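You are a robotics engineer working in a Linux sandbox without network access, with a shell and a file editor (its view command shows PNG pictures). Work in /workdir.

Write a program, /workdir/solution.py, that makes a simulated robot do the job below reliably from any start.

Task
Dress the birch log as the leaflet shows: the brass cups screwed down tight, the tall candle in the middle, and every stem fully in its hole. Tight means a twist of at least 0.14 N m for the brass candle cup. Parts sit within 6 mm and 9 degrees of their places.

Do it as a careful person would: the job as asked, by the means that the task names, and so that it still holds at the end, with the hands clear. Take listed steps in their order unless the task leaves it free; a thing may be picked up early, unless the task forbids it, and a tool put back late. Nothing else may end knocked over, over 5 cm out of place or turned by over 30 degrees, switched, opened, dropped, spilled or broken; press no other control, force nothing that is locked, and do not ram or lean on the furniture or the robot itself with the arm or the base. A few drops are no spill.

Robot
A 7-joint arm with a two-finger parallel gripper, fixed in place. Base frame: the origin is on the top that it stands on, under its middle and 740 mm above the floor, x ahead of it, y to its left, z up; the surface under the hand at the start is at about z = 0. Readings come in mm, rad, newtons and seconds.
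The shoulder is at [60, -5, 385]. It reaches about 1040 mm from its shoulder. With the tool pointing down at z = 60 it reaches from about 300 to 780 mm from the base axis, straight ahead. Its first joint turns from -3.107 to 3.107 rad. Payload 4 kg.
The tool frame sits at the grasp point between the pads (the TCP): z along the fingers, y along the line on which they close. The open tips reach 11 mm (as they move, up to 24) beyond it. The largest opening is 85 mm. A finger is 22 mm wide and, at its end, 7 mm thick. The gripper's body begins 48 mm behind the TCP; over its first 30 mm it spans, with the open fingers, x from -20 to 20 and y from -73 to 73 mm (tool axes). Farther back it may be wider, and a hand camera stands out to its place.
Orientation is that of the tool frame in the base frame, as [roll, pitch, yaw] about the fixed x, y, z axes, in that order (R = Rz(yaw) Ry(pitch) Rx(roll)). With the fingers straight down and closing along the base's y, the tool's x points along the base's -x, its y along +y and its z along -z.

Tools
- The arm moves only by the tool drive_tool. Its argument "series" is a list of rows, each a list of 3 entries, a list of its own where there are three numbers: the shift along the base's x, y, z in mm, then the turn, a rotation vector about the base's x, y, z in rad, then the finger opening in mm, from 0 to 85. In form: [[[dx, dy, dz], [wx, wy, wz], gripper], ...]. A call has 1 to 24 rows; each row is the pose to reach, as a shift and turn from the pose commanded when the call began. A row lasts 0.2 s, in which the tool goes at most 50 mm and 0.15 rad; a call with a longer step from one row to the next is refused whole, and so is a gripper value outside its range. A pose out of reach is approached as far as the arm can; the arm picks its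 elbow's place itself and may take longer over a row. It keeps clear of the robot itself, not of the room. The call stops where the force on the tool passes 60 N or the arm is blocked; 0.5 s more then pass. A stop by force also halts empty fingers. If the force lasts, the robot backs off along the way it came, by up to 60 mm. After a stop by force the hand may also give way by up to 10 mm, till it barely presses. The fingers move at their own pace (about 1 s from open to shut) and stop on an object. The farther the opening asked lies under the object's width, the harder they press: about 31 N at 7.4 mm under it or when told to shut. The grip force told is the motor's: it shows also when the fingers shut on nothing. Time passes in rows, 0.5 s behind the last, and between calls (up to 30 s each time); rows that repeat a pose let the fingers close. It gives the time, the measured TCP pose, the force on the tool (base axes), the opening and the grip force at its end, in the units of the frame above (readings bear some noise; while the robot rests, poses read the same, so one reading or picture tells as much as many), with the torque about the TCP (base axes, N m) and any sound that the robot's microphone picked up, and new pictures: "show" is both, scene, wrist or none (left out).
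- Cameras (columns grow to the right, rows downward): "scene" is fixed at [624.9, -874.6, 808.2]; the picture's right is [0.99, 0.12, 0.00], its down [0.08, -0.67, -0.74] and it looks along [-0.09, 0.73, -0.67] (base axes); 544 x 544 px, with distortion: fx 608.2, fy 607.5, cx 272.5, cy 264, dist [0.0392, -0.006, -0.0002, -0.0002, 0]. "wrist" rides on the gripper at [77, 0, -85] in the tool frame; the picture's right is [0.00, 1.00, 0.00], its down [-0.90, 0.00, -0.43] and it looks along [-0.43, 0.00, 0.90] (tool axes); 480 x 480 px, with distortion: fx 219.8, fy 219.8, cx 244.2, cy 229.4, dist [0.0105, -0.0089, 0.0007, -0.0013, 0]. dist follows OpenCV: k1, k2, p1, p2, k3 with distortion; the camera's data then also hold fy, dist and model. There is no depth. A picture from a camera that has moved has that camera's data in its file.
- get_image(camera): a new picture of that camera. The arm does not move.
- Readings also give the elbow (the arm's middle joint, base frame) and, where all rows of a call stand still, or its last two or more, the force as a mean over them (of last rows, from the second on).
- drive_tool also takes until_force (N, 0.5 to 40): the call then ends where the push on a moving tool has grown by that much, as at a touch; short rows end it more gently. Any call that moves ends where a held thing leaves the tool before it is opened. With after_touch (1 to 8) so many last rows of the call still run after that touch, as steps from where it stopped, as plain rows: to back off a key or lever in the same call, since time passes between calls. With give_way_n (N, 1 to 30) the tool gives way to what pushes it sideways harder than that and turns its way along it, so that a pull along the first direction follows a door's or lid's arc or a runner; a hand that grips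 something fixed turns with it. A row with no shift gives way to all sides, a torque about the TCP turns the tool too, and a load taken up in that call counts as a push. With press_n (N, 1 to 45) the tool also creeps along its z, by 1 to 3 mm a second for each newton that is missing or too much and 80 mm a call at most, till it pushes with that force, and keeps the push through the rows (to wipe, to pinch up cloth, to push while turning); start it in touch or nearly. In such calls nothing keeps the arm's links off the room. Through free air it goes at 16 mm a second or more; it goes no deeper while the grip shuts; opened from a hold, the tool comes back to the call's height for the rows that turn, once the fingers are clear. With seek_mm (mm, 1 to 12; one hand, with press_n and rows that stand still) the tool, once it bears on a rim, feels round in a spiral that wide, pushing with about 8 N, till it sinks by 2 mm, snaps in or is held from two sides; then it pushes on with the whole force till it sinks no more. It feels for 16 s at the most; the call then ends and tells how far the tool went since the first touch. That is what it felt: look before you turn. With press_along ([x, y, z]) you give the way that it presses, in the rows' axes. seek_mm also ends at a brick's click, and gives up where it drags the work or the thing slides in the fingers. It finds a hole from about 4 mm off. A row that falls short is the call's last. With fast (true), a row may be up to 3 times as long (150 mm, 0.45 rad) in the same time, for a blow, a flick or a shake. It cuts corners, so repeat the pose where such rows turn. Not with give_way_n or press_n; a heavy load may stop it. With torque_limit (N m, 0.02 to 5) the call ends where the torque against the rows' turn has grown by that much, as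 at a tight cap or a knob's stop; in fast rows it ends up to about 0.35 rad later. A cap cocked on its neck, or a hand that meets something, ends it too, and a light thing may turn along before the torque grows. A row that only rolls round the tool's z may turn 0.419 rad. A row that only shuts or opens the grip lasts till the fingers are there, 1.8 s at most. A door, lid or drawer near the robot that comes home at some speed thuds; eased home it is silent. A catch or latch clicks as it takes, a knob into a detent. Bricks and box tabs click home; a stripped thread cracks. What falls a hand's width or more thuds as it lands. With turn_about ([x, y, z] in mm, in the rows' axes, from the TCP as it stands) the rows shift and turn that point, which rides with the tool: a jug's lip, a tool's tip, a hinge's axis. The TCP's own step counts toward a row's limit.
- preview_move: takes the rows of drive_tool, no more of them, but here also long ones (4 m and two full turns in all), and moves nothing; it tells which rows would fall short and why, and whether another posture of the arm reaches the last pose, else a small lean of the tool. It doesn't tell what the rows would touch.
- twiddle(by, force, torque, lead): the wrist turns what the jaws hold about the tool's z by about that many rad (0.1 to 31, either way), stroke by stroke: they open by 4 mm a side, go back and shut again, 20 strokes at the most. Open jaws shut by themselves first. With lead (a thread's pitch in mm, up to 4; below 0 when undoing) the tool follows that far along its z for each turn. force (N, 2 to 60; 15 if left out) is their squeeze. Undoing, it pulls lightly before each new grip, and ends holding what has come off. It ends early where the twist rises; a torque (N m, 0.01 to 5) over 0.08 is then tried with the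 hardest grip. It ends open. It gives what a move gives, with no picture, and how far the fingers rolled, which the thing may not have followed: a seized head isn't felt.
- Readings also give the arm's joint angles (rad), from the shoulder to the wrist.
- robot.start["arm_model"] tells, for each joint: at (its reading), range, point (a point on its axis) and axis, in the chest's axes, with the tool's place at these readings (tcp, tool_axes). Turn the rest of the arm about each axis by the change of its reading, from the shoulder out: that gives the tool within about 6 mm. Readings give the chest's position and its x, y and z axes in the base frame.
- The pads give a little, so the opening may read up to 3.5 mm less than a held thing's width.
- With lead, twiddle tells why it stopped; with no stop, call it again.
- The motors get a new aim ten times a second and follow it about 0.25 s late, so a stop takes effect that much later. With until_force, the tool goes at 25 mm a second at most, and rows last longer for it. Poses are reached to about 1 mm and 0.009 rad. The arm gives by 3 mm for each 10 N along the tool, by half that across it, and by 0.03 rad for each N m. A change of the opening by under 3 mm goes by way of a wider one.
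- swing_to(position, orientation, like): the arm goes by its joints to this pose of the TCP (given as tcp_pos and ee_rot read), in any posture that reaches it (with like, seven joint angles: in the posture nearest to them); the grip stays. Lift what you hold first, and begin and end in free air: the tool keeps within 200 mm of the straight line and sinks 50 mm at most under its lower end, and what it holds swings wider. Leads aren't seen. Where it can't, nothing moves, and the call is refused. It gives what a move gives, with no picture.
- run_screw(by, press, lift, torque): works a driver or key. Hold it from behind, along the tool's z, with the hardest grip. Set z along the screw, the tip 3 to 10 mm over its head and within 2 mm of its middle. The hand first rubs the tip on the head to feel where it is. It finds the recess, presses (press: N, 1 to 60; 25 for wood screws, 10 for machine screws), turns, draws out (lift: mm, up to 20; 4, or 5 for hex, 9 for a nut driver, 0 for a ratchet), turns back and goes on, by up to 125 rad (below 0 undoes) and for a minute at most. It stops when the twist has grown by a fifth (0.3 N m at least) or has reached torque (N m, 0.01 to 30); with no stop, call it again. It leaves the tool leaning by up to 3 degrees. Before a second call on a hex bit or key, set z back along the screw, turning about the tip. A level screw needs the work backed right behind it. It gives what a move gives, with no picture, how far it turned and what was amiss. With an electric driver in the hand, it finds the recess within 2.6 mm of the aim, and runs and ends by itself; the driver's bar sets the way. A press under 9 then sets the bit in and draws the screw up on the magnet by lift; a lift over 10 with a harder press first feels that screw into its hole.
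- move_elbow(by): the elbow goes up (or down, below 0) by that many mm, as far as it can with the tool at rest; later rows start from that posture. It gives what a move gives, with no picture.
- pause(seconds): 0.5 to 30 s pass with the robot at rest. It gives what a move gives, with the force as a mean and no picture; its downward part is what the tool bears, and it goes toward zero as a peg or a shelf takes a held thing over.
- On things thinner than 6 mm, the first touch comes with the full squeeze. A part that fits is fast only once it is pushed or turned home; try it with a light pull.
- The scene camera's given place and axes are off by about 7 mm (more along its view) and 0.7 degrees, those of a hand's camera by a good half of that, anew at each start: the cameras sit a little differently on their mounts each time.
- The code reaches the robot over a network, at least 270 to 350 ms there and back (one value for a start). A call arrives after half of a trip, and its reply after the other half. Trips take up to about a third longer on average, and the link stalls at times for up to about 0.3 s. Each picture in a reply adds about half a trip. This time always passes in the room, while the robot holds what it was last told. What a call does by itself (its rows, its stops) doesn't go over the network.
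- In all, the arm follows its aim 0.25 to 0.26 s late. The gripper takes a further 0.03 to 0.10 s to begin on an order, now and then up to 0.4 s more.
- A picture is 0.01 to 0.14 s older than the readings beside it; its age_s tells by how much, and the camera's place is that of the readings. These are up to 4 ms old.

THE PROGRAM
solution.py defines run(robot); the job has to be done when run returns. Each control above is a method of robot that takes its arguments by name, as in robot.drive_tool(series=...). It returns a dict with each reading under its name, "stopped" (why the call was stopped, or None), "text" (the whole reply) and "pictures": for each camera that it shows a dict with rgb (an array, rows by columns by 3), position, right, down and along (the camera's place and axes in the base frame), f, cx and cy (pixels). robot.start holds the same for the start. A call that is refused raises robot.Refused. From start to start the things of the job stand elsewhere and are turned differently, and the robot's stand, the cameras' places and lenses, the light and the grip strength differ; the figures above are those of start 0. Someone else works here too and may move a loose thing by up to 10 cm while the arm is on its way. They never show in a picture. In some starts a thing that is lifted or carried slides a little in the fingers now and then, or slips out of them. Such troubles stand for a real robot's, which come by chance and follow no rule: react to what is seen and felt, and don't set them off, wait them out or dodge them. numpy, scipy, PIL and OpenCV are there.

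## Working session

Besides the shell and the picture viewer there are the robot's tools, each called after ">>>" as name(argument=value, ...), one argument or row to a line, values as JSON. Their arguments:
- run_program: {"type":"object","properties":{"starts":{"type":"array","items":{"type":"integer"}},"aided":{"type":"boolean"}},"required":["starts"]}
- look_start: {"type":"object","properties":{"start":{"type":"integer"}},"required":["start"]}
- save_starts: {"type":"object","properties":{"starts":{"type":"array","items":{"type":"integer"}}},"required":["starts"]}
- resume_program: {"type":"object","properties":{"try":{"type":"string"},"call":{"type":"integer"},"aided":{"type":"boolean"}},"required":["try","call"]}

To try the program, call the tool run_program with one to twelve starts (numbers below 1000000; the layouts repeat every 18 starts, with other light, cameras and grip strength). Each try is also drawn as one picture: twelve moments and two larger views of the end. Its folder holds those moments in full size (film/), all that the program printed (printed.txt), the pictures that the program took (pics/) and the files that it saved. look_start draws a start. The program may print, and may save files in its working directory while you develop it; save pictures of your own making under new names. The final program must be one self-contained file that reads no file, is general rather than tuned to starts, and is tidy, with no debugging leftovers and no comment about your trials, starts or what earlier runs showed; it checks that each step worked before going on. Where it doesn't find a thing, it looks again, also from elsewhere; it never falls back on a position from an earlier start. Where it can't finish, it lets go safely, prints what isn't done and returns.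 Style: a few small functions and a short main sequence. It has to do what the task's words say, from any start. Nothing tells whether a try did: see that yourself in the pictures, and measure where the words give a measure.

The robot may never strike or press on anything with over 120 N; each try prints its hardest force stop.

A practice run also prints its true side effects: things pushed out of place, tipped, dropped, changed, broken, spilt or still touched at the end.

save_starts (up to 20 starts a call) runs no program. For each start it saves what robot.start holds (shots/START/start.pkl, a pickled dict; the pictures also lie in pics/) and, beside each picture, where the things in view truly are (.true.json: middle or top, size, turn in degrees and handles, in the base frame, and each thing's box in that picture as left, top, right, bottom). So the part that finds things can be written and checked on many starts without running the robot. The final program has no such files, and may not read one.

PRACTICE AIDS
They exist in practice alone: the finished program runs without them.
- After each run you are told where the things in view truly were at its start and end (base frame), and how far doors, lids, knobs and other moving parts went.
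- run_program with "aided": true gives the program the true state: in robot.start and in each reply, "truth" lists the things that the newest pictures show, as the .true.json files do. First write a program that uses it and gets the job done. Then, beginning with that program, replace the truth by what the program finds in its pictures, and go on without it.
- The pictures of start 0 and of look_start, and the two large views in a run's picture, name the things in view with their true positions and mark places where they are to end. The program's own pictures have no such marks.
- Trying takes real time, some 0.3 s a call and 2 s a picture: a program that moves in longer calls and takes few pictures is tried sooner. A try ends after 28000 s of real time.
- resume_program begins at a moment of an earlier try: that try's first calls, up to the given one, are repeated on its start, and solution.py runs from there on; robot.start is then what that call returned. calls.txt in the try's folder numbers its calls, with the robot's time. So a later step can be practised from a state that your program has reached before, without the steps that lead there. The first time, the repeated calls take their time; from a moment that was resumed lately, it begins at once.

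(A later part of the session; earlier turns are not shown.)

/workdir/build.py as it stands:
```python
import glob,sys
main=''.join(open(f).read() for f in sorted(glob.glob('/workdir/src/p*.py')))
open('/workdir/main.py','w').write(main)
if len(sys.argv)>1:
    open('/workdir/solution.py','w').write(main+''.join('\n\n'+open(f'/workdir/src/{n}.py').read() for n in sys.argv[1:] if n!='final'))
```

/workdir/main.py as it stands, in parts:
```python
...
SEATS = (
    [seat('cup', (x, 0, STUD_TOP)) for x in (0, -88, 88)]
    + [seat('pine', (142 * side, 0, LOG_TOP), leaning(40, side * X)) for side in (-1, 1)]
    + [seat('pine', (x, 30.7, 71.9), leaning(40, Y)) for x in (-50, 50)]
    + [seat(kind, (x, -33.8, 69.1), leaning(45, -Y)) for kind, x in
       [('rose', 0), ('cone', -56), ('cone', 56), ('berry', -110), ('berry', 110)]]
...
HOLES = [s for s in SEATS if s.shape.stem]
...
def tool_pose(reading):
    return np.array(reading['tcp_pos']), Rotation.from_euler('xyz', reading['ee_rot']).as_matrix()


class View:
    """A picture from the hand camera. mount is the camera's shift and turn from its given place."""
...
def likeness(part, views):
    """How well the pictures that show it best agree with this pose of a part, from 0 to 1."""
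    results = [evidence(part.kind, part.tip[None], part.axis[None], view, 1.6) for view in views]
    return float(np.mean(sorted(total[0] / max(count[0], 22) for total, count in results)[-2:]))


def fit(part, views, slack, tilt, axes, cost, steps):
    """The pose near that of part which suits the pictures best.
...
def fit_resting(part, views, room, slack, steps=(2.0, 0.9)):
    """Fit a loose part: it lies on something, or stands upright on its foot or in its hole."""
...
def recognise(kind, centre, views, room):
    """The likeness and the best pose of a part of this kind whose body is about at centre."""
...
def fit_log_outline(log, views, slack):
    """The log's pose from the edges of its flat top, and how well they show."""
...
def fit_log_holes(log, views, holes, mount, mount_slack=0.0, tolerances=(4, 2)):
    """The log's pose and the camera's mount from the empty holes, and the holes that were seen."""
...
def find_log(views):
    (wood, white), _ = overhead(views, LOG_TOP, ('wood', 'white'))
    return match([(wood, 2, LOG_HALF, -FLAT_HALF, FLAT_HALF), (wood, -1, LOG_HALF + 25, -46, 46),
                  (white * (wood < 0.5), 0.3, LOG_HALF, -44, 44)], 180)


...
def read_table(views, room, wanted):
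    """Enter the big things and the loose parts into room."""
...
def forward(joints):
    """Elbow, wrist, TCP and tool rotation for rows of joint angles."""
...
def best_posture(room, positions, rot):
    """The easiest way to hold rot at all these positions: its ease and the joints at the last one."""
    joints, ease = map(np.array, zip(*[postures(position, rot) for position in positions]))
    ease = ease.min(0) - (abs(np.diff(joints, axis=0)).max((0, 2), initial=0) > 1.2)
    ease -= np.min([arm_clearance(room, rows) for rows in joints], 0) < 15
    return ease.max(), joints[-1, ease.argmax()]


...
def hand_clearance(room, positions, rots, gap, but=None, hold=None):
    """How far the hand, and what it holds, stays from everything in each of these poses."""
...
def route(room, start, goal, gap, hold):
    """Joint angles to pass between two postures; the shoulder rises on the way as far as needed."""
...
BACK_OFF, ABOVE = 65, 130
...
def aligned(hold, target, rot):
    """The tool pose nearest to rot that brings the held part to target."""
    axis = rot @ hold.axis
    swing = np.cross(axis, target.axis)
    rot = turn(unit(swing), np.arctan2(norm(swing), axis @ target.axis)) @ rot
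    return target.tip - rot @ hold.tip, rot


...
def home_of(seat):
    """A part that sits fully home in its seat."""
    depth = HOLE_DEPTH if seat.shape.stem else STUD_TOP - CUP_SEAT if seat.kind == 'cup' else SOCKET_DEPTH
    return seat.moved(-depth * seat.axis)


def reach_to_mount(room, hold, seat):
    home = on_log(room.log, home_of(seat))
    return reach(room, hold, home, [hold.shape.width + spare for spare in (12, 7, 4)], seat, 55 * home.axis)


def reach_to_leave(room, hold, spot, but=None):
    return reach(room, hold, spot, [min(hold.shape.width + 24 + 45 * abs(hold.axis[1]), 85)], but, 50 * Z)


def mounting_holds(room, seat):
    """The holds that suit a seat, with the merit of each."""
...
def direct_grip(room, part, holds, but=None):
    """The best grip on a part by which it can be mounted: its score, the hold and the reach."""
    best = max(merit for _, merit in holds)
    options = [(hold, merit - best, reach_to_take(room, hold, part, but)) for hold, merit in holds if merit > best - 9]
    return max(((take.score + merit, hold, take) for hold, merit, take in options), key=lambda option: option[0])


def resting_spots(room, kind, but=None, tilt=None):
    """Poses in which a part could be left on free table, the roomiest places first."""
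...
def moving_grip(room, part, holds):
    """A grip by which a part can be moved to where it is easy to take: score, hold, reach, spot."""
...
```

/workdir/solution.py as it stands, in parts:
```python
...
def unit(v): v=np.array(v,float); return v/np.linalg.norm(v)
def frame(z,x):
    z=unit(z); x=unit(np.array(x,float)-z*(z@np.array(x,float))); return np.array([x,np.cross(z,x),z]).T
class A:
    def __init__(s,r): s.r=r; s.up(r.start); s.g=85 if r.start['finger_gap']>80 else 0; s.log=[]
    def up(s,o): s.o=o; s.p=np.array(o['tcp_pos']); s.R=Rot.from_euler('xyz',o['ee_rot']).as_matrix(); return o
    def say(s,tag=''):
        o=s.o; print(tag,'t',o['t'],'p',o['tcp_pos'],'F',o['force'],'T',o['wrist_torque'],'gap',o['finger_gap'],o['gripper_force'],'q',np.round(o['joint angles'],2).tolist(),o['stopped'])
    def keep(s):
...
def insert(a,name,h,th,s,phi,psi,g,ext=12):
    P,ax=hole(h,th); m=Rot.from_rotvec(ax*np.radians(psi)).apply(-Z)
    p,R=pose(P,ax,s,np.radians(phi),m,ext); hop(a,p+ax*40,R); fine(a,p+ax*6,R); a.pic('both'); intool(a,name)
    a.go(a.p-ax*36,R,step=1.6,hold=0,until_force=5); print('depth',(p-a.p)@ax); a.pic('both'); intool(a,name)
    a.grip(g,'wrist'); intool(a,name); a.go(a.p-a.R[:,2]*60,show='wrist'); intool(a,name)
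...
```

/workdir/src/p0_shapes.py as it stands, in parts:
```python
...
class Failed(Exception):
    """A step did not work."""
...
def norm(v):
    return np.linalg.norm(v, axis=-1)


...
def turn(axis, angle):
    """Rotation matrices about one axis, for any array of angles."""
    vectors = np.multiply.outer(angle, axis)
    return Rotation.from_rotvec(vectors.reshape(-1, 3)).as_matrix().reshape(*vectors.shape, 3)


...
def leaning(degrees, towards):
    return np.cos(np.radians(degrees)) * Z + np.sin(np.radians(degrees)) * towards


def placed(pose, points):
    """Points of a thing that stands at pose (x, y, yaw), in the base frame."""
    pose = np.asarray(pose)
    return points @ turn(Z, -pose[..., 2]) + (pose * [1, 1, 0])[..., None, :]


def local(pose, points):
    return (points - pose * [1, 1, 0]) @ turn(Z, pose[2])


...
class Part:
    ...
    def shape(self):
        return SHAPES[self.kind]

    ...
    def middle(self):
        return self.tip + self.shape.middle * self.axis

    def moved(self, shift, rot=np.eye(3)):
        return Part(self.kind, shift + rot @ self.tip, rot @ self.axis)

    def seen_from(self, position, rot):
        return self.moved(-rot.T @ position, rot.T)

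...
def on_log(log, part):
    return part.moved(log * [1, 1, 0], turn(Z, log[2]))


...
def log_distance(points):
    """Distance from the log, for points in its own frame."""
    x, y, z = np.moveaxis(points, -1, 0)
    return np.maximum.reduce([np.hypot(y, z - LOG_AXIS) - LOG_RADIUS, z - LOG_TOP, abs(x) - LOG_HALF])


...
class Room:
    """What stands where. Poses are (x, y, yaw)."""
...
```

```bash
cd /workdir
cat > src/p3_robot.py <<'E'


# ---------------------------------------------------------------- the robot

class Arm:
    """The robot's controls, in absolute poses."""

    def __init__(self, robot):
        self.robot, self.mount, self.gap = robot, np.zeros(6), 85
        self.hold = None    # the part in the hand, in the tool frame
        self.note(robot.start)

    def note(self, reading):
        self.reading, self.joints = reading, np.array(reading['joint angles'])
        self.position, self.rot = tool_pose(reading)
        if self.hold and reading['finger_gap'] < 0.4 * self.hold.shape.width:
            kind, self.hold = self.hold.kind, None
            raise Failed(f'the {kind} slipped out of the fingers')
        return reading['stopped']

    def look(self):
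        self.note({**self.reading, **self.robot.get_image(camera='wrist')})
        return View(self.reading, self.mount)

    def grip(self, gap):
        self.gap = float(gap)
        self.note(self.robot.drive_tool(series=[[[0, 0, 0], [0, 0, 0], self.gap]] * 2))

    def drive(self, *stops, rot=None, step=35, touch=None):
        """Go through the stops in straight lines. Tells whether the arm was stopped on the way."""
        spin = np.zeros(3) if rot is None else Rotation.from_matrix(rot @ self.rot.T).as_rotvec()
        corners, least = [self.position, *stops], int(norm(spin) / 0.12 / len(stops))
        points = np.concatenate([np.linspace(a, b, max(int(norm(b - a) / step), least) + 2)[1:]
                                 for a, b in zip(corners, corners[1:])])
        rots = turn(spin, np.arange(1, len(points) + 1) / len(points)) @ self.rot
        guard = {'until_force': touch} if touch else {}
        for chunk in np.array_split(np.arange(len(points)), len(points) // 24 + 1):
            rows = [[(points[k] - self.position).tolist(),
                     Rotation.from_matrix(rots[k] @ self.rot.T).as_rotvec().tolist(), self.gap] for k in chunk]
            if self.note(self.robot.drive_tool(series=rows, **guard)):
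                return True
        return False

    def settle(self, position, rot, touch=None):
        """Go to a nearby pose as exactly as the arm can."""
        for _ in range(3):
            if self.drive(position, rot=rot, step=15, touch=touch):
                raise Failed('something is in the way')
            if norm(self.position - position) < 0.9:
                break

    def rise(self):
        if self.position[2] < 220:
            self.drive(np.r_[self.position[:2], 230])

    def travel(self, room, position, rot, joints):
        """Go to a pose in free air."""
        self.rise()
        if abs(joints - self.joints).max() < 0.35:
            if self.drive(position, rot=rot):
                raise Failed('the arm was stopped on its way')
            return
        stops = route(room, self.joints, joints, self.reading['finger_gap'], self.hold)
        poses = [*zip(*forward(stops[:-1])[2:]), (position, rot)]
        for like, (point, turned) in zip(stops, poses):
            angles = Rotation.from_matrix(turned).as_euler('xyz')
            if self.note(self.robot.swing_to(position=point.tolist(), orientation=angles.tolist(), like=like.tolist())):
                raise Failed('the arm was stopped on its way')

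    def go_above(self, room, plan):
        self.travel(room, plan.top, plan.rot, plan.joints)


# ---------------------------------------------------------------- looking

def view_from(arm, room, position, azimuth, lean=0):
    """A picture with the hand pointing down, and the camera on the side that azimuth tells."""
    outward = turn(Z, np.radians(azimuth)) @ X
    rot = frame(-leaning(lean, -outward), outward)
    arm.travel(room, position, rot, best_posture(room, [position], rot)[1])
    return arm.look()


def survey(arm, room, shift=0):
    """Look the whole table over, and find the log and all parts that are not yet mounted."""
    arm.grip(85)
    rings = [(azimuth, 340, 0) for azimuth in range(-50, 116, 33)] + [(azimuth, 470, 27) for azimuth in range(95, -56, -25)]
    views = [view_from(arm, room, turn(Z, np.radians(azimuth + shift)) @ [radius, 0, 345], azimuth + shift, lean)
             for azimuth, radius, lean in rings]
    if room.log is None:
        log, _ = fit_log_outline(find_log(views), views, 6)
        fits = [fit_log_holes(log + Z * half_turn, views, HOLES, arm.mount, 1, (12, 6, 3, 2)) for half_turn in (0, np.pi)]
        log, mount, seen = max(fits, key=lambda result: len(result[2]))
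        if len(seen) < 12:
            raise Failed('the log is not in sight')
        room.log, arm.mount = log, mount
        views = [View(view.reading, mount) for view in views]
    else:
        locate_log(arm, room, views, far=True)
    read_table(views, room, [seat.kind for seat in SEATS if seat not in room.done])
    return views


def calibrate(arm, room, views):
    """Find the camera's true mount from close pictures of the log's holes."""
    azimuth = np.degrees(np.arctan2(room.log[1], room.log[0]))
    for twist in (-60, 0, 60):
        aim = placed(room.log, np.array([[twist, 0, 0.0]]))[0]
        position = aim - turn(Z, np.radians(azimuth + twist)) @ [10, 0, -175]
        views = views + [view_from(arm, room, position * max(1, 350 / norm(position[:2])) ** (1 - Z), azimuth + twist)]
    room.log, arm.mount, _ = fit_log_holes(room.log, views, HOLES, arm.mount, 1, (4, 2, 1.5))


def locate_log(arm, room, views, far=False):
    """Measure the log again; with far, also where it would be if it had been moved."""
    log, quality = fit_log_outline(room.log, views, 2)
    if far:
        other = find_log(views)
        other[2] += np.pi * np.round((log[2] - other[2]) / np.pi)
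        other, other_quality = fit_log_outline(other, views, 6)
        if other_quality > quality + 0.08 and norm(other - log) < 160:
            log, quality = other, other_quality
    if quality < 0.2:
        raise Failed('the log is not where it was')
    room.log = fit_log_holes(log, views, [hole for hole in HOLES if hole not in room.done], arm.mount)[0]


def measure_hold(arm, view, surface=None):
    """Find how the part lies in the fingers. surface tells the distance from what its tip touches."""
    def cost(tips, axes, offsets):
        return 2 * np.log1p(np.square(offsets)).sum(1) + (3 * abs(surface(tips) + 0.5) if surface else 0)

    part = arm.hold.moved(arm.position, arm.rot)
    guesses = [fit(part, [view], (2, 1.5, 1.5), (0.05, 0.05, 0.05), arm.rot, cost, (2.0, 0.8))]
    if likeness(guesses[0], [view]) < 0.6:
        rough = fit(part, [view], (6, 2, 3), (0.1, 0.3, 0.1), arm.rot, cost, (3.0, 1.5))
        guesses.append(fit(rough, [view], (2, 1.5, 1.5), (0.05, 0.05, 0.05), arm.rot, cost, (0.8,)))
    scores = [likeness(guess, [view]) - 0.06 * k for k, guess in enumerate(guesses)]
    arm.hold = guesses[np.argmax(scores)].seen_from(arm.position, arm.rot)
    return max(scores)


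# ---------------------------------------------------------------- taking and leaving

def choose_grip(room, part, holds):
    """Score, hold and reach for a part, and a spot to move it to first if it cannot go straight in."""
    direct = (*direct_grip(room, part, holds), None)
    if direct[0] > 0:
        return direct
    score, *moving = moving_grip(room, part, holds)
    return (min(score, 1) - 3, *moving) if min(score, 1) - 3 > direct[0] else direct


def look_closely(arm, room, part, plan):
    """Measure a loose part from above and from the side. Returns the pictures."""
    arm.go_above(room, plan)
    views = [arm.look()]
    sides = plan.top - 30 * Z + np.outer([90, -90, 50, -50], unit(plan.rot[:, 1] * [1, 1, 0]))
    ease = [best_posture(room, [plan.top, side], plan.rot)[0] for side in sides]
    merit = np.minimum(hand_clearance(room, sides, plan.rot, 85), 30) + 60 * np.minimum(ease, 0.2) + [5, 5, 0, 0]
    arm.drive(sides[merit.argmax()])
    views.append(arm.look())
    kept = fit_resting(part, views, room, 3)
    station = part.shape.middle if part.shape.stem else part.shape.profile[-1][0] / 2
    score, found = recognise(part.kind, kept.tip + station * kept.axis, views, room)
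    if score < likeness(kept, views) + 0.1 + 0.1 * (found.axis[2] > 0.9):
        score, found = likeness(kept, views), kept
    if score < 0.3:
        raise Failed(f'the {part.kind} is not where it was')
    part.tip, part.axis = found.tip, found.axis
    return views


def take(arm, room, part, hold, plan, views):
    """Grip a loose part and lift it."""
    arm.grip(plan.gap)
    arm.go_above(room, plan)
    arm.drive(plan.position - BACK_OFF * plan.rot[:, 2], rot=plan.rot)
    view = arm.look()
    found = fit_resting(part, views + [view], room, 2)
    if likeness(found, [view]) < 0.25:
        raise Failed(f'the {part.kind} is not where it was')
    position, rot = aligned(hold, found, plan.rot)
    hover = position - BACK_OFF * rot[:, 2]
    arm.drive(hover, rot=rot)
    if arm.drive(position, rot=rot, step=5, touch=4) and norm(arm.position - position) > 5:
        arm.drive(hover)
        raise Failed(f'the fingers met something on the way to the {part.kind}')
    if norm(arm.position - position) > 1.2:
        arm.drive(position, rot=rot, step=2, touch=4)
    arm.grip(0)
    room.loose.remove(part)
    if not 0.6 * part.shape.width < arm.reading['finger_gap'] < plan.gap - 4:
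        arm.grip(plan.gap)
        arm.drive(hover)
        raise Failed(f'the fingers did not get the {part.kind}')
    held = found.seen_from(arm.position, arm.rot)
    arm.hold = held.moved(-held.middle[1] * Y)
    lift = Z * (36 if found.axis[2] > 0.9 else 12)
    arm.drive(position + lift, step=6)
    arm.drive(hover + lift, plan.top)


def let_go(arm, gap):
    """Open the fingers and draw them back."""
    arm.hold = None
    arm.grip(gap)
    arm.drive(arm.position - BACK_OFF * arm.rot[:, 2], step=12)


def set_down(arm, room, spot=None):
    """Leave what the hand holds on free table, at spot or wherever there is room."""
    lying = (90, arm.hold.shape.width / 2)
    spots = [spot] if spot else [other for tilt in (None, lying) for other in resting_spots(room, arm.hold.kind, tilt=tilt)
                                 if tilt or 'candle' not in arm.hold.kind]
    plan, spot = max(((reach_to_leave(room, arm.hold, other), other) for other in spots), key=lambda option: option[0].score)
    if plan.rot is None:
        raise Failed(f'there is no room to put the {spot.kind} down')
    arm.go_above(room, plan)
    arm.drive(plan.position + 25 * Z, rot=plan.rot)
    arm.drive(plan.position - 8 * Z, rot=plan.rot, step=2, touch=2.5)
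    room.loose.append(arm.hold.moved(arm.position, arm.rot))
    let_go(arm, plan.gap)


def fetch(arm, room, seat):
    """Get a part for this seat into the hand, with a grip by which it can be mounted."""
    holds = mounting_holds(room, seat)
    parts = [part for part in room.loose if part.kind == seat.kind]
    if not parts:
        raise Failed(f'no loose {seat.kind} is in sight')
    part = max(parts, key=lambda part: direct_grip(room, part, holds)[0])
    for _ in range(4):
        score, hold, plan, spot = choose_grip(room, part, holds)
        if score > -15:
            views = look_closely(arm, room, part, plan)
            score, hold, plan, spot = choose_grip(room, part, holds)
        if score <= -15:
            break
        take(arm, room, part, hold, plan, views)
        if spot is None:
            return
        set_down(arm, room, spot)
        part = room.loose[-1]
    raise Failed(f'there is no good way to grip the {seat.kind}')


# ---------------------------------------------------------------- mounting

def bring_to(arm, room, seat):
    """Carry the held part to just before its seat, and measure both. Returns the plan."""
    plan = reach_to_mount(room, arm.hold, seat)
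    for far in (True, False):
        if plan.score < -15:
            raise Failed(f'the {seat.kind} cannot be mounted as it is held')
        if far:
            arm.go_above(room, plan)
        else:
            if norm(Rotation.from_matrix(plan.rot @ arm.rot.T).as_rotvec()) > 0.3:
                arm.go_above(room, plan)
            hover = plan.position + 50 * on_log(room.log, seat).axis
            arm.drive(np.r_[hover[:2], arm.position[2]], hover, rot=plan.rot)
        view = arm.look()
        locate_log(arm, room, [view], far)
        if measure_hold(arm, view) < 0.2:
            raise Failed(f'the {seat.kind} does not lie well in the fingers')
        plan = reach_to_mount(room, arm.hold, seat) if far else plan
    return plan


def advance(arm, room, seat, depth, force):
    """Line the held part up with its seat and feel it in. Returns how deep it went, and if it bears."""
    mouth = on_log(room.log, seat)
    position, rot = aligned(arm.hold, mouth, arm.rot)
    arm.settle(position + 6 * mouth.axis, rot, 4)
    bears = arm.drive(position - depth * mouth.axis, rot=rot, step=1.3, touch=force)
    return (position - arm.position) @ mouth.axis, bears


def push_in(arm, room, seat):
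    """Put the held stem or candle into its hole, down to the bottom."""
    full = (seat.tip - home_of(seat).tip) @ seat.axis
    for _ in range(5):
        depth, bears = advance(arm, room, seat, full + 7, 4)
        if bears and depth > full - 4:
            return
        axis = on_log(room.log, seat).axis
        if depth < 7:
            view = arm.look()
            locate_log(arm, room, [view])
            measure_hold(arm, view, lambda tips: log_distance(local(room.log, tips)) if seat.shape.stem else tips[:, 2] - seat.tip[2])
        arm.drive(arm.position + (depth + 8) * axis, step=4)
        if depth >= 7:
            view = arm.look()
            locate_log(arm, room, [view])
            measure_hold(arm, view)
    raise Failed(f'the {seat.kind} does not go into its hole')


def screw_on(arm, room, seat):
    """Set the held cup on its stud and screw it down tight."""
    if arm.hold.axis[2] > -np.cos(np.radians(8)):
        raise Failed('the cup lies askew in the fingers')
    arm.hold = Part('cup', arm.hold.middle + arm.hold.shape.middle * Z, -Z)
    depth, bears = advance(arm, room, seat, 12, 3)
    if not bears or depth < -5:
        raise Failed('the cup does not sit on its stud')
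    arm.hold = None
    stud = on_log(room.log, seat).tip
    for _ in range(6):
        stop = arm.note(arm.robot.twiddle(by=8, force=20, torque=0.2, lead=1.25))
        arm.gap = arm.reading['finger_gap']
        if stop:
            return
        if norm((stud - arm.position)[:2]) > 1:
            arm.drive(np.r_[stud[:2], arm.position[2]], step=1, touch=4)
    raise Failed('the cup does not get tight')


def mount(arm, room, seat):
    """Fetch a part, mount it and check that it sits."""
    fetch(arm, room, seat)
    plan = bring_to(arm, room, seat)
    (screw_on if seat.kind == 'cup' else push_in)(arm, room, seat)
    let_go(arm, max(plan.gap, arm.gap))
    view = arm.look()
    part = seated(room, seat, [view])
    room.done[seat] = home_of(seat)


def seated(room, seat, views):
    home = on_log(room.log, home_of(seat))
    return fit(home, views, (1, 1, 4), 0.03, frame(home.axis, X), lambda tips, axes, offsets: np.square(offsets).sum(1) / 3, (2.0, 0.9))


def recover(arm, room, attempt):
    if arm.hold:
        arm.drive(arm.position + 40 * (arm.rot @ arm.hold.axis), step=8)
        set_down(arm, room)
    arm.rise()
    survey(arm, room, (0, 12, -12)[attempt % 3])


def run(robot):
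    arm, room = Arm(robot), Room()
    arm.drive(np.r_[arm.position[:2], max(arm.position[2], 350)])
    calibrate(arm, room, survey(arm, room))
    for seat in SEATS:
        for attempt in range(3):
            try:
                mount(arm, room, seat)
                break
            except (Failed, robot.Refused) as trouble:
                report(trouble)
                recover(arm, room, attempt)
    arm.rise()
E
cat > src/dev.py <<'E'
# ================= development logging =================
import pickle, time, traceback, functools
_F=open('log.txt','w'); _S={'arm':None,'truth':[],'n':0,'pics':[],'calls':0}
_N={'brass candle cup':'cup','short candle':'short candle','tall candle':'tall candle','pine cone':'cone','berry sprig':'berry','white rose':'rose','pine sprig':'pine','birch log':'log'}
def L(*a):
    arm=_S['arm']; print('%4d c%d p%d'%(arm.reading['t'] if arm else 0,_S['calls'],len(_S['pics'])),*a,file=_F,flush=True)
def report(t): L('!!! FAILED',t); print(int(_S['arm'].reading['t']),t)
def r1(v): return str(np.round(v,1).tolist()).replace(' ','')
def _err(part,rot=None):
    T=[t for t in _S['truth'] if _N.get(t['name'])==part.kind]
    if not T: return 'no truth'
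    t=min(T,key=lambda t:norm(np.array(t['centre'])-part.middle)); Ln=t['size'][2]; e=part.tip+part.axis*Ln/2-t['centre']
    dt=np.degrees(np.arccos(np.clip(part.axis[2],-1,1)))-t['tilt']; dy=(np.degrees(np.arctan2(part.axis[1],part.axis[0]))-t['yaw']+270)%360-180
    return 'e%s tilt%d%+.0f yaw%+.0f'%(r1(e if rot is None else rot.T@e),t['tilt'],dt,dy if t['tilt']>15 else 0)
def _logerr(log):
    T=[t for t in _S['truth'] if t['name']=='birch log']
    return r1(log[:2]-T[0]['centre'][:2])+' %.1f'%((np.degrees(log[2])-T[0]['yaw']+180)%360-180) if T else r1(log*[1,1,57.3])
def _hold(h): return 'mid%s ang%.0f skew%.0f'%(r1(h.middle),np.degrees(np.arctan2(-h.axis[0],-h.axis[2])),np.degrees(np.arcsin(h.axis[1])))
class _Robot:
    def __init__(s,r): s.r=r; s.start=r.start; s.Refused=r.Refused
    def __getattr__(s,n):
        def f(**k):
            o=getattr(s.r,n)(**k); _S['calls']+=1
            if o.get('truth') and o.get('pictures'): _S['truth']=o['truth']
            if 'wrist' in (o.get('pictures') or {}):
                a=_S['arm']; _S['pics'].append(1); room=_S.get('room')
                pickle.dump(dict(reading={**a.reading,**o},mount=a.mount,hold=a.hold and vars(a.hold),log=room and room.log),open('p%03d.pkl'%len(_S['pics']),'wb'))
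            if o.get('stopped') or n=='twiddle': L('   ',n,'stop:',str(o['stopped'])[:70],'F',o.get('force'),'z',o['tcp_pos'][2],'gap',o['finger_gap'],[(k,v) for k,v in o.items() if 'roll' in k])
            return o
        return f
def _wrap(name,after):
    f=globals()[name]
    @functools.wraps(f)
    def g(*a,**k):
        r=f(*a,**k)
        try: m=after(r,*a,**k); m is not None and L(name,m)
        except Exception as e: L(name,'logfail',repr(e))
        return r
    globals()[name]=g
def _dump(room,name):
    d=dict(vars(room)); d['loose']=[(p.kind,p.tip,p.axis) for p in room.loose]; d['done']=[SEATS.index(s) for s in room.done]; d['mount']=_S['arm'].mount; pickle.dump(d,open(name,'wb'))
def _sv(r,arm,room,*a):
    _S['room']=room; _S['n']+=1; _dump(room,'room%d.pkl'%_S['n']); return ' '.join('%s%.2f'%(p.kind[:2],getattr(p,'score',0)) for p in room.loose)+' n=%d'%len(room.loose)
_wrap('survey',_sv)
_wrap('calibrate',lambda r,arm,room,v:r1(arm.mount*[1,1,1,57,57,57])+' log '+_logerr(room.log))
_wrap('locate_log',lambda r,arm,room,*a,**k:_logerr(room.log))
_wrap('measure_hold',lambda r,arm,*a:'%.2f %s %s'%(r,_hold(arm.hold),_err(arm.hold.moved(arm.position,arm.rot),arm.rot)))
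_wrap('choose_grip',lambda r,room,part,holds:'%s %s %.1f %s gap%s lean%s %s'%(part.kind,r1(part.middle),r[0],r[1] and _hold(r[1]),r[2] and r[2].gap,r[2] and r[2].rot is not None and int(np.degrees(np.arccos(-r[2].rot[2,2]))),'MOVE' if r[3] else ''))
_wrap('look_closely',lambda r,arm,room,part,plan:'%.2f %s'%(likeness(part,r),_err(part)))
_wrap('aligned',lambda r,hold,target,rot:('target '+_err(target)) if _S['arm'].hold is None else None)
_wrap('take',lambda r,arm,*a:'gap %.1f %s'%(arm.reading['finger_gap'],_hold(arm.hold)))
_wrap('set_down',lambda r,arm,room,*a:r1(room.loose[-1].middle))
_wrap('bring_to',lambda r,arm,room,seat:'score %.1f gap %.0f lean %.0f yz %.2f'%(r.score,r.gap,np.degrees(np.arccos(-r.rot[2,2])),r.rot[2,1]))
_wrap('advance',lambda r,arm,*a:'depth %.1f %s F%s T%s'%(r[0],r[1],r1(arm.rot.T@arm.reading['force']),np.round(arm.rot.T@arm.reading['wrist_torque'],2).tolist()))
def _seated(r,room,seat,views):
    home=on_log(room.log,home_of(seat)); T=[t for t in _S['truth'] if _N.get(t['name'])==seat.kind]
    m='%s seat%d fit out %.1f like %.2f'%(seat.kind,SEATS.index(seat),(r.tip-home.tip)@home.axis,likeness(r,views))
    if T:
        t=min(T,key=lambda t:norm(np.array(t['centre'])-home.middle)); e=frame(home.axis,Z if home.axis[2]<.99 else X).T@(t['centre']-home.tip-home.axis*t['size'][2]/2); m+=' TRUE up/side/out %s tilt %d'%(r1(e),t['tilt'])
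    return m+' ======'
_wrap('seated',_seated)
_ArmInit=Arm.__init__
def _ai(self,robot): _S['arm']=None; _ArmInit(self,robot); _S['arm']=self
Arm.__init__=_ai
_run=run
def run(robot):
    try: _run(_Robot(robot))
    except Exception: L(traceback.format_exc()); print(traceback.format_exc()[-500:])
    L('end')
E
python3 build.py dev; python3 -c "import main"
```

```text
(no output)
```

```bash
cd /workdir && wc -l src/*.py && cat src/p0_shapes.py
```

```text
   69 src/dev.py
  225 src/p0_shapes.py
  378 src/p1_vision.py
  237 src/p2_planner.py
  356 src/p3_robot.py
 1265 total
"""Dress the birch log as the leaflet shows. Lengths are in mm, in the base frame unless noted."""
from dataclasses import dataclass

import cv2
import numpy as np
from scipy import ndimage
from scipy.optimize import least_squares
from scipy.spatial.transform import Rotation

X, Y, Z = np.eye(3)
RANDOM = np.random.default_rng(0)


class Failed(Exception):
    """A step did not work."""


# ---------------------------------------------------------------- geometry

def norm(v):
    return np.linalg.norm(v, axis=-1)


def dot(a, b):
    return (a * b).sum(-1, keepdims=True)


def unit(v):
    return v / (norm(v)[..., None] + 1e-9)


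def turn(axis, angle):
    """Rotation matrices about one axis, for any array of angles."""
    vectors = np.multiply.outer(angle, axis)
    return Rotation.from_rotvec(vectors.reshape(-1, 3)).as_matrix().reshape(*vectors.shape, 3)


def frame(z, hint):
    """The frame with this z whose x is nearest to the hint."""
    x = unit(hint - z * (z @ hint) + 1e-6 * np.cross(z, [1, 2, 3]))
    return np.array([x, np.cross(z, x), z]).T


def leaning(degrees, towards):
    return np.cos(np.radians(degrees)) * Z + np.sin(np.radians(degrees)) * towards


def placed(pose, points):
    """Points of a thing that stands at pose (x, y, yaw), in the base frame."""
    pose = np.asarray(pose)
    return points @ turn(Z, -pose[..., 2]) + (pose * [1, 1, 0])[..., None, :]


def local(pose, points):
    return (points - pose * [1, 1, 0]) @ turn(Z, pose[2])


# ---------------------------------------------------------------- the things

@dataclass
class Shape:
    """A part that is round about its axis. Stations count from the end that goes in first."""
    colour: str
    profile: list       # (station, radius) of the body
    stem: str           # colour of the stem, which reaches up to the body
    middle: float       # station where it is gripped
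    width: float        # width there
    rest: tuple         # tilt in degrees and height of the tip when it is left on the table


STEM_RADIUS = 3.25
SHAPES = {
    'cup': Shape('brass', [(0, 14), (6, 19), (9, 19), (10, 14.7), (34, 14.7)], '', 25, 30, (0, 0)),
    'tall candle': Shape('red', [(0, 10.3), (120, 10.3), (130, 5)], '', 100, 21, (0, 0)),
    'short candle': Shape('red', [(0, 10.3), (80, 10.3), (90, 5)], '', 66, 21, (0, 0)),
    'pine': Shape('green', [(46, 4), (55, 12), (67, 21), (80, 24), (95, 22), (115, 10), (121, 2)],
                  'brown', 80, 49, (89, 23)),
    'berry': Shape('red', [(48, 4), (52, 12), (58, 16.7), (66, 18.5), (74, 16.7), (80, 12), (84, 4)],
                   'brown', 66, 37, (77, 3)),
    'cone': Shape('brown', [(40, 12), (48, 17), (57, 19), (70, 17), (84, 10), (91, 2)],
                  'brown', 59, 38, (108, 36)),
    'rose': Shape('white', [(42, 12), (48, 19), (56, 23), (70, 25), (80, 23), (85, 12)],
                  'green', 62, 48, (72, 3)),
}

LOG_TOP, LOG_HALF, FLAT_HALF, LOG_RADIUS, LOG_AXIS = 75.2, 165, 26.5, 48, 35
HOLE_DEPTH, STUD_TOP, CUP_SEAT, SOCKET_DEPTH = 28, 85, 76, 20
HOLDER_HALF, HOLDER_TOP, SOCKET_FLOOR = 101, 32, 8
LEAFLET_HALF, LEAFLET_TOP, LEAFLET_DEEP, LEAFLET_LEAN = 210, 266, 190, 30


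@dataclass(eq=False)
class Part:
    kind: str
    tip: np.ndarray
    axis: np.ndarray

    @property
    def shape(self):
        return SHAPES[self.kind]

    @property
    def middle(self):
        return self.tip + self.shape.middle * self.axis

    def moved(self, shift, rot=np.eye(3)):
        return Part(self.kind, shift + rot @ self.tip, rot @ self.axis)

    def seen_from(self, position, rot):
        return self.moved(-rot.T @ position, rot.T)

    def distance(self, points):
        """Distance of points from the part's surface, below zero inside it."""
        station = (points - self.tip) @ self.axis
        radius = np.sqrt(np.maximum(np.square(points - self.tip).sum(-1) - station ** 2, 0))
        normals = np.array([f(np.linspace(0, np.pi, 13)) for f in (np.cos, np.sin)])
        body = (np.stack([station, radius], -1) @ normals - (self.shape.profile @ normals).max(0)).max(-1)
        beyond = station - station.clip(0, self.shape.middle)
        return np.minimum(body, np.hypot(radius, beyond) - STEM_RADIUS)


def seat(kind, mouth, axis=Z):
    return Part(kind, np.array(mouth, float), axis)


# The leaflet's steps in their order. Each seat is the mouth and axis of a hole, stud or cup, in
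# the log's frame: x runs along the log and the five front holes face -y.
SEATS = (
    [seat('cup', (x, 0, STUD_TOP)) for x in (0, -88, 88)]
    + [seat('pine', (142 * side, 0, LOG_TOP), leaning(40, side * X)) for side in (-1, 1)]
    + [seat('pine', (x, 30.7, 71.9), leaning(40, Y)) for x in (-50, 50)]
    + [seat(kind, (x, -33.8, 69.1), leaning(45, -Y)) for kind, x in
       [('rose', 0), ('cone', -56), ('cone', 56), ('berry', -110), ('berry', 110)]]
    + [seat(kind, (x, 0, CUP_SEAT + 34)) for kind, x in
       [('tall candle', 0), ('short candle', -88), ('short candle', 88)]])
HOLES = [s for s in SEATS if s.shape.stem]


def on_log(log, part):
    return part.moved(log * [1, 1, 0], turn(Z, log[2]))


# ---------------------------------------------------------------- the hand

CAMERA = np.array([77.0, 0, -85])


def finger_reach(gap):
    """How far the fingertips stand beyond the TCP."""
    return np.sqrt(57.5 ** 2 - (gap / 2 - 5.5) ** 2) - 33


def finger_blocks(gap):
    """The fingers and the palm as blocks of eight corners in the tool frame, from the tips back."""
    end, y = finger_reach(gap), gap / 2
    cuts = [(end, y, y + 7.7, 11), (end - 6, y, y + 7.7, 11), (end - 7, y, y + 13.7, 11),
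            (end - 37, y, y + 13.7, 11), (end - 45, y, y + 31, 13.5),
            (-48, min(y + 5, 30), max(y + 31, 52), 19), (-49, 0, max(y + 31, 52), 19),
            (-68, 0, max(y + 28, 63), 19), (-98, 0, max(y + 22, 42), 19)]
    return np.array([[(sx * half, side * edge, z) for z, *edges, half in pair for edge in edges for sx in (-1, 1)]
                     for pair in zip(cuts, cuts[1:]) for side in (-1, 1)])


# ---------------------------------------------------------------- the room

def box_distance(points, low, high):
    outside = np.maximum(np.array(low) - points, points - np.array(high))
    return norm(np.maximum(outside, 0)) + np.minimum(outside.max(-1), 0)


def post_distance(points, x, y, radius, top):
    return np.maximum(norm(points[..., :2] - (x, y)) - radius, points[..., 2] - top)


def log_distance(points):
    """Distance from the log, for points in its own frame."""
    x, y, z = np.moveaxis(points, -1, 0)
    return np.maximum.reduce([np.hypot(y, z - LOG_AXIS) - LOG_RADIUS, z - LOG_TOP, abs(x) - LOG_HALF])


def nearest(parts, points):
    distances = np.full(points.shape[:-1], 150.0)
    for part in parts:
        close = np.square(points - part.middle).sum(-1) < 220 ** 2
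        distances[close] = np.minimum(distances[close], part.distance(points[close]))
    return distances


class Room:
    """What stands where. Poses are (x, y, yaw)."""

    def __init__(self):
        self.log = self.holder = self.rack = self.leaflet = self.wall = self.bare = self.table = None
        self.loose = []     # parts that lie about
        self.done = {}      # seat -> the part in it, in the log's frame

    def fixed_distance(self, points, floor=0):
        """Distance of points from the table, the robot's stand and the big things."""
        distances = [points[..., 2] - floor, box_distance(points, (-90, -130, 55), (120, 215, 100)),
                     post_distance(points, 0, 0, 105, 100), post_distance(points, 60, 0, 55, 440),
                     post_distance(points, -58, 168, 45, 2000)]
        if self.leaflet is None:
            return np.minimum.reduce(distances + [points[..., 2] - LEAFLET_TOP, 680 - norm(points[..., :2])])
        x, y, z = np.moveaxis(local(self.leaflet, points), -1, 0)
        face = z * np.sin(np.radians(LEAFLET_LEAN)) - (y + 5) * np.cos(np.radians(LEAFLET_LEAN))
        half = HOLDER_HALF
        distances += [self.wall - y, np.maximum.reduce([abs(x) - LEAFLET_HALF, face, z - LEAFLET_TOP]),
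                      log_distance(local(self.log, points)),
                      box_distance(local(self.holder, points), (-half, -half, 0), (half, half, HOLDER_TOP))]
        if self.rack is not None:
            distances.append(box_distance(local(self.rack, points), (-78, -23, 0), (78, 23, 28)))
        return np.minimum.reduce(distances)

    def over_holder(self, point):
        return abs(local(self.holder, point)[:2]).max() < HOLDER_HALF

    def dressing_distance(self, points, but=None):
        """Distance of points from the parts on the log."""
        return nearest([on_log(self.log, part) for seat, part in self.done.items() if seat is not but], points)

    def distance(self, points, but=None, floor=0):
        """Distance of points from everything, but for one loose part or the part in one seat."""
        parts = [part for part in self.loose if part is not but]
        return np.minimum.reduce([self.fixed_distance(points, floor), self.dressing_distance(points, but),
                                  nearest(parts, points)])
```

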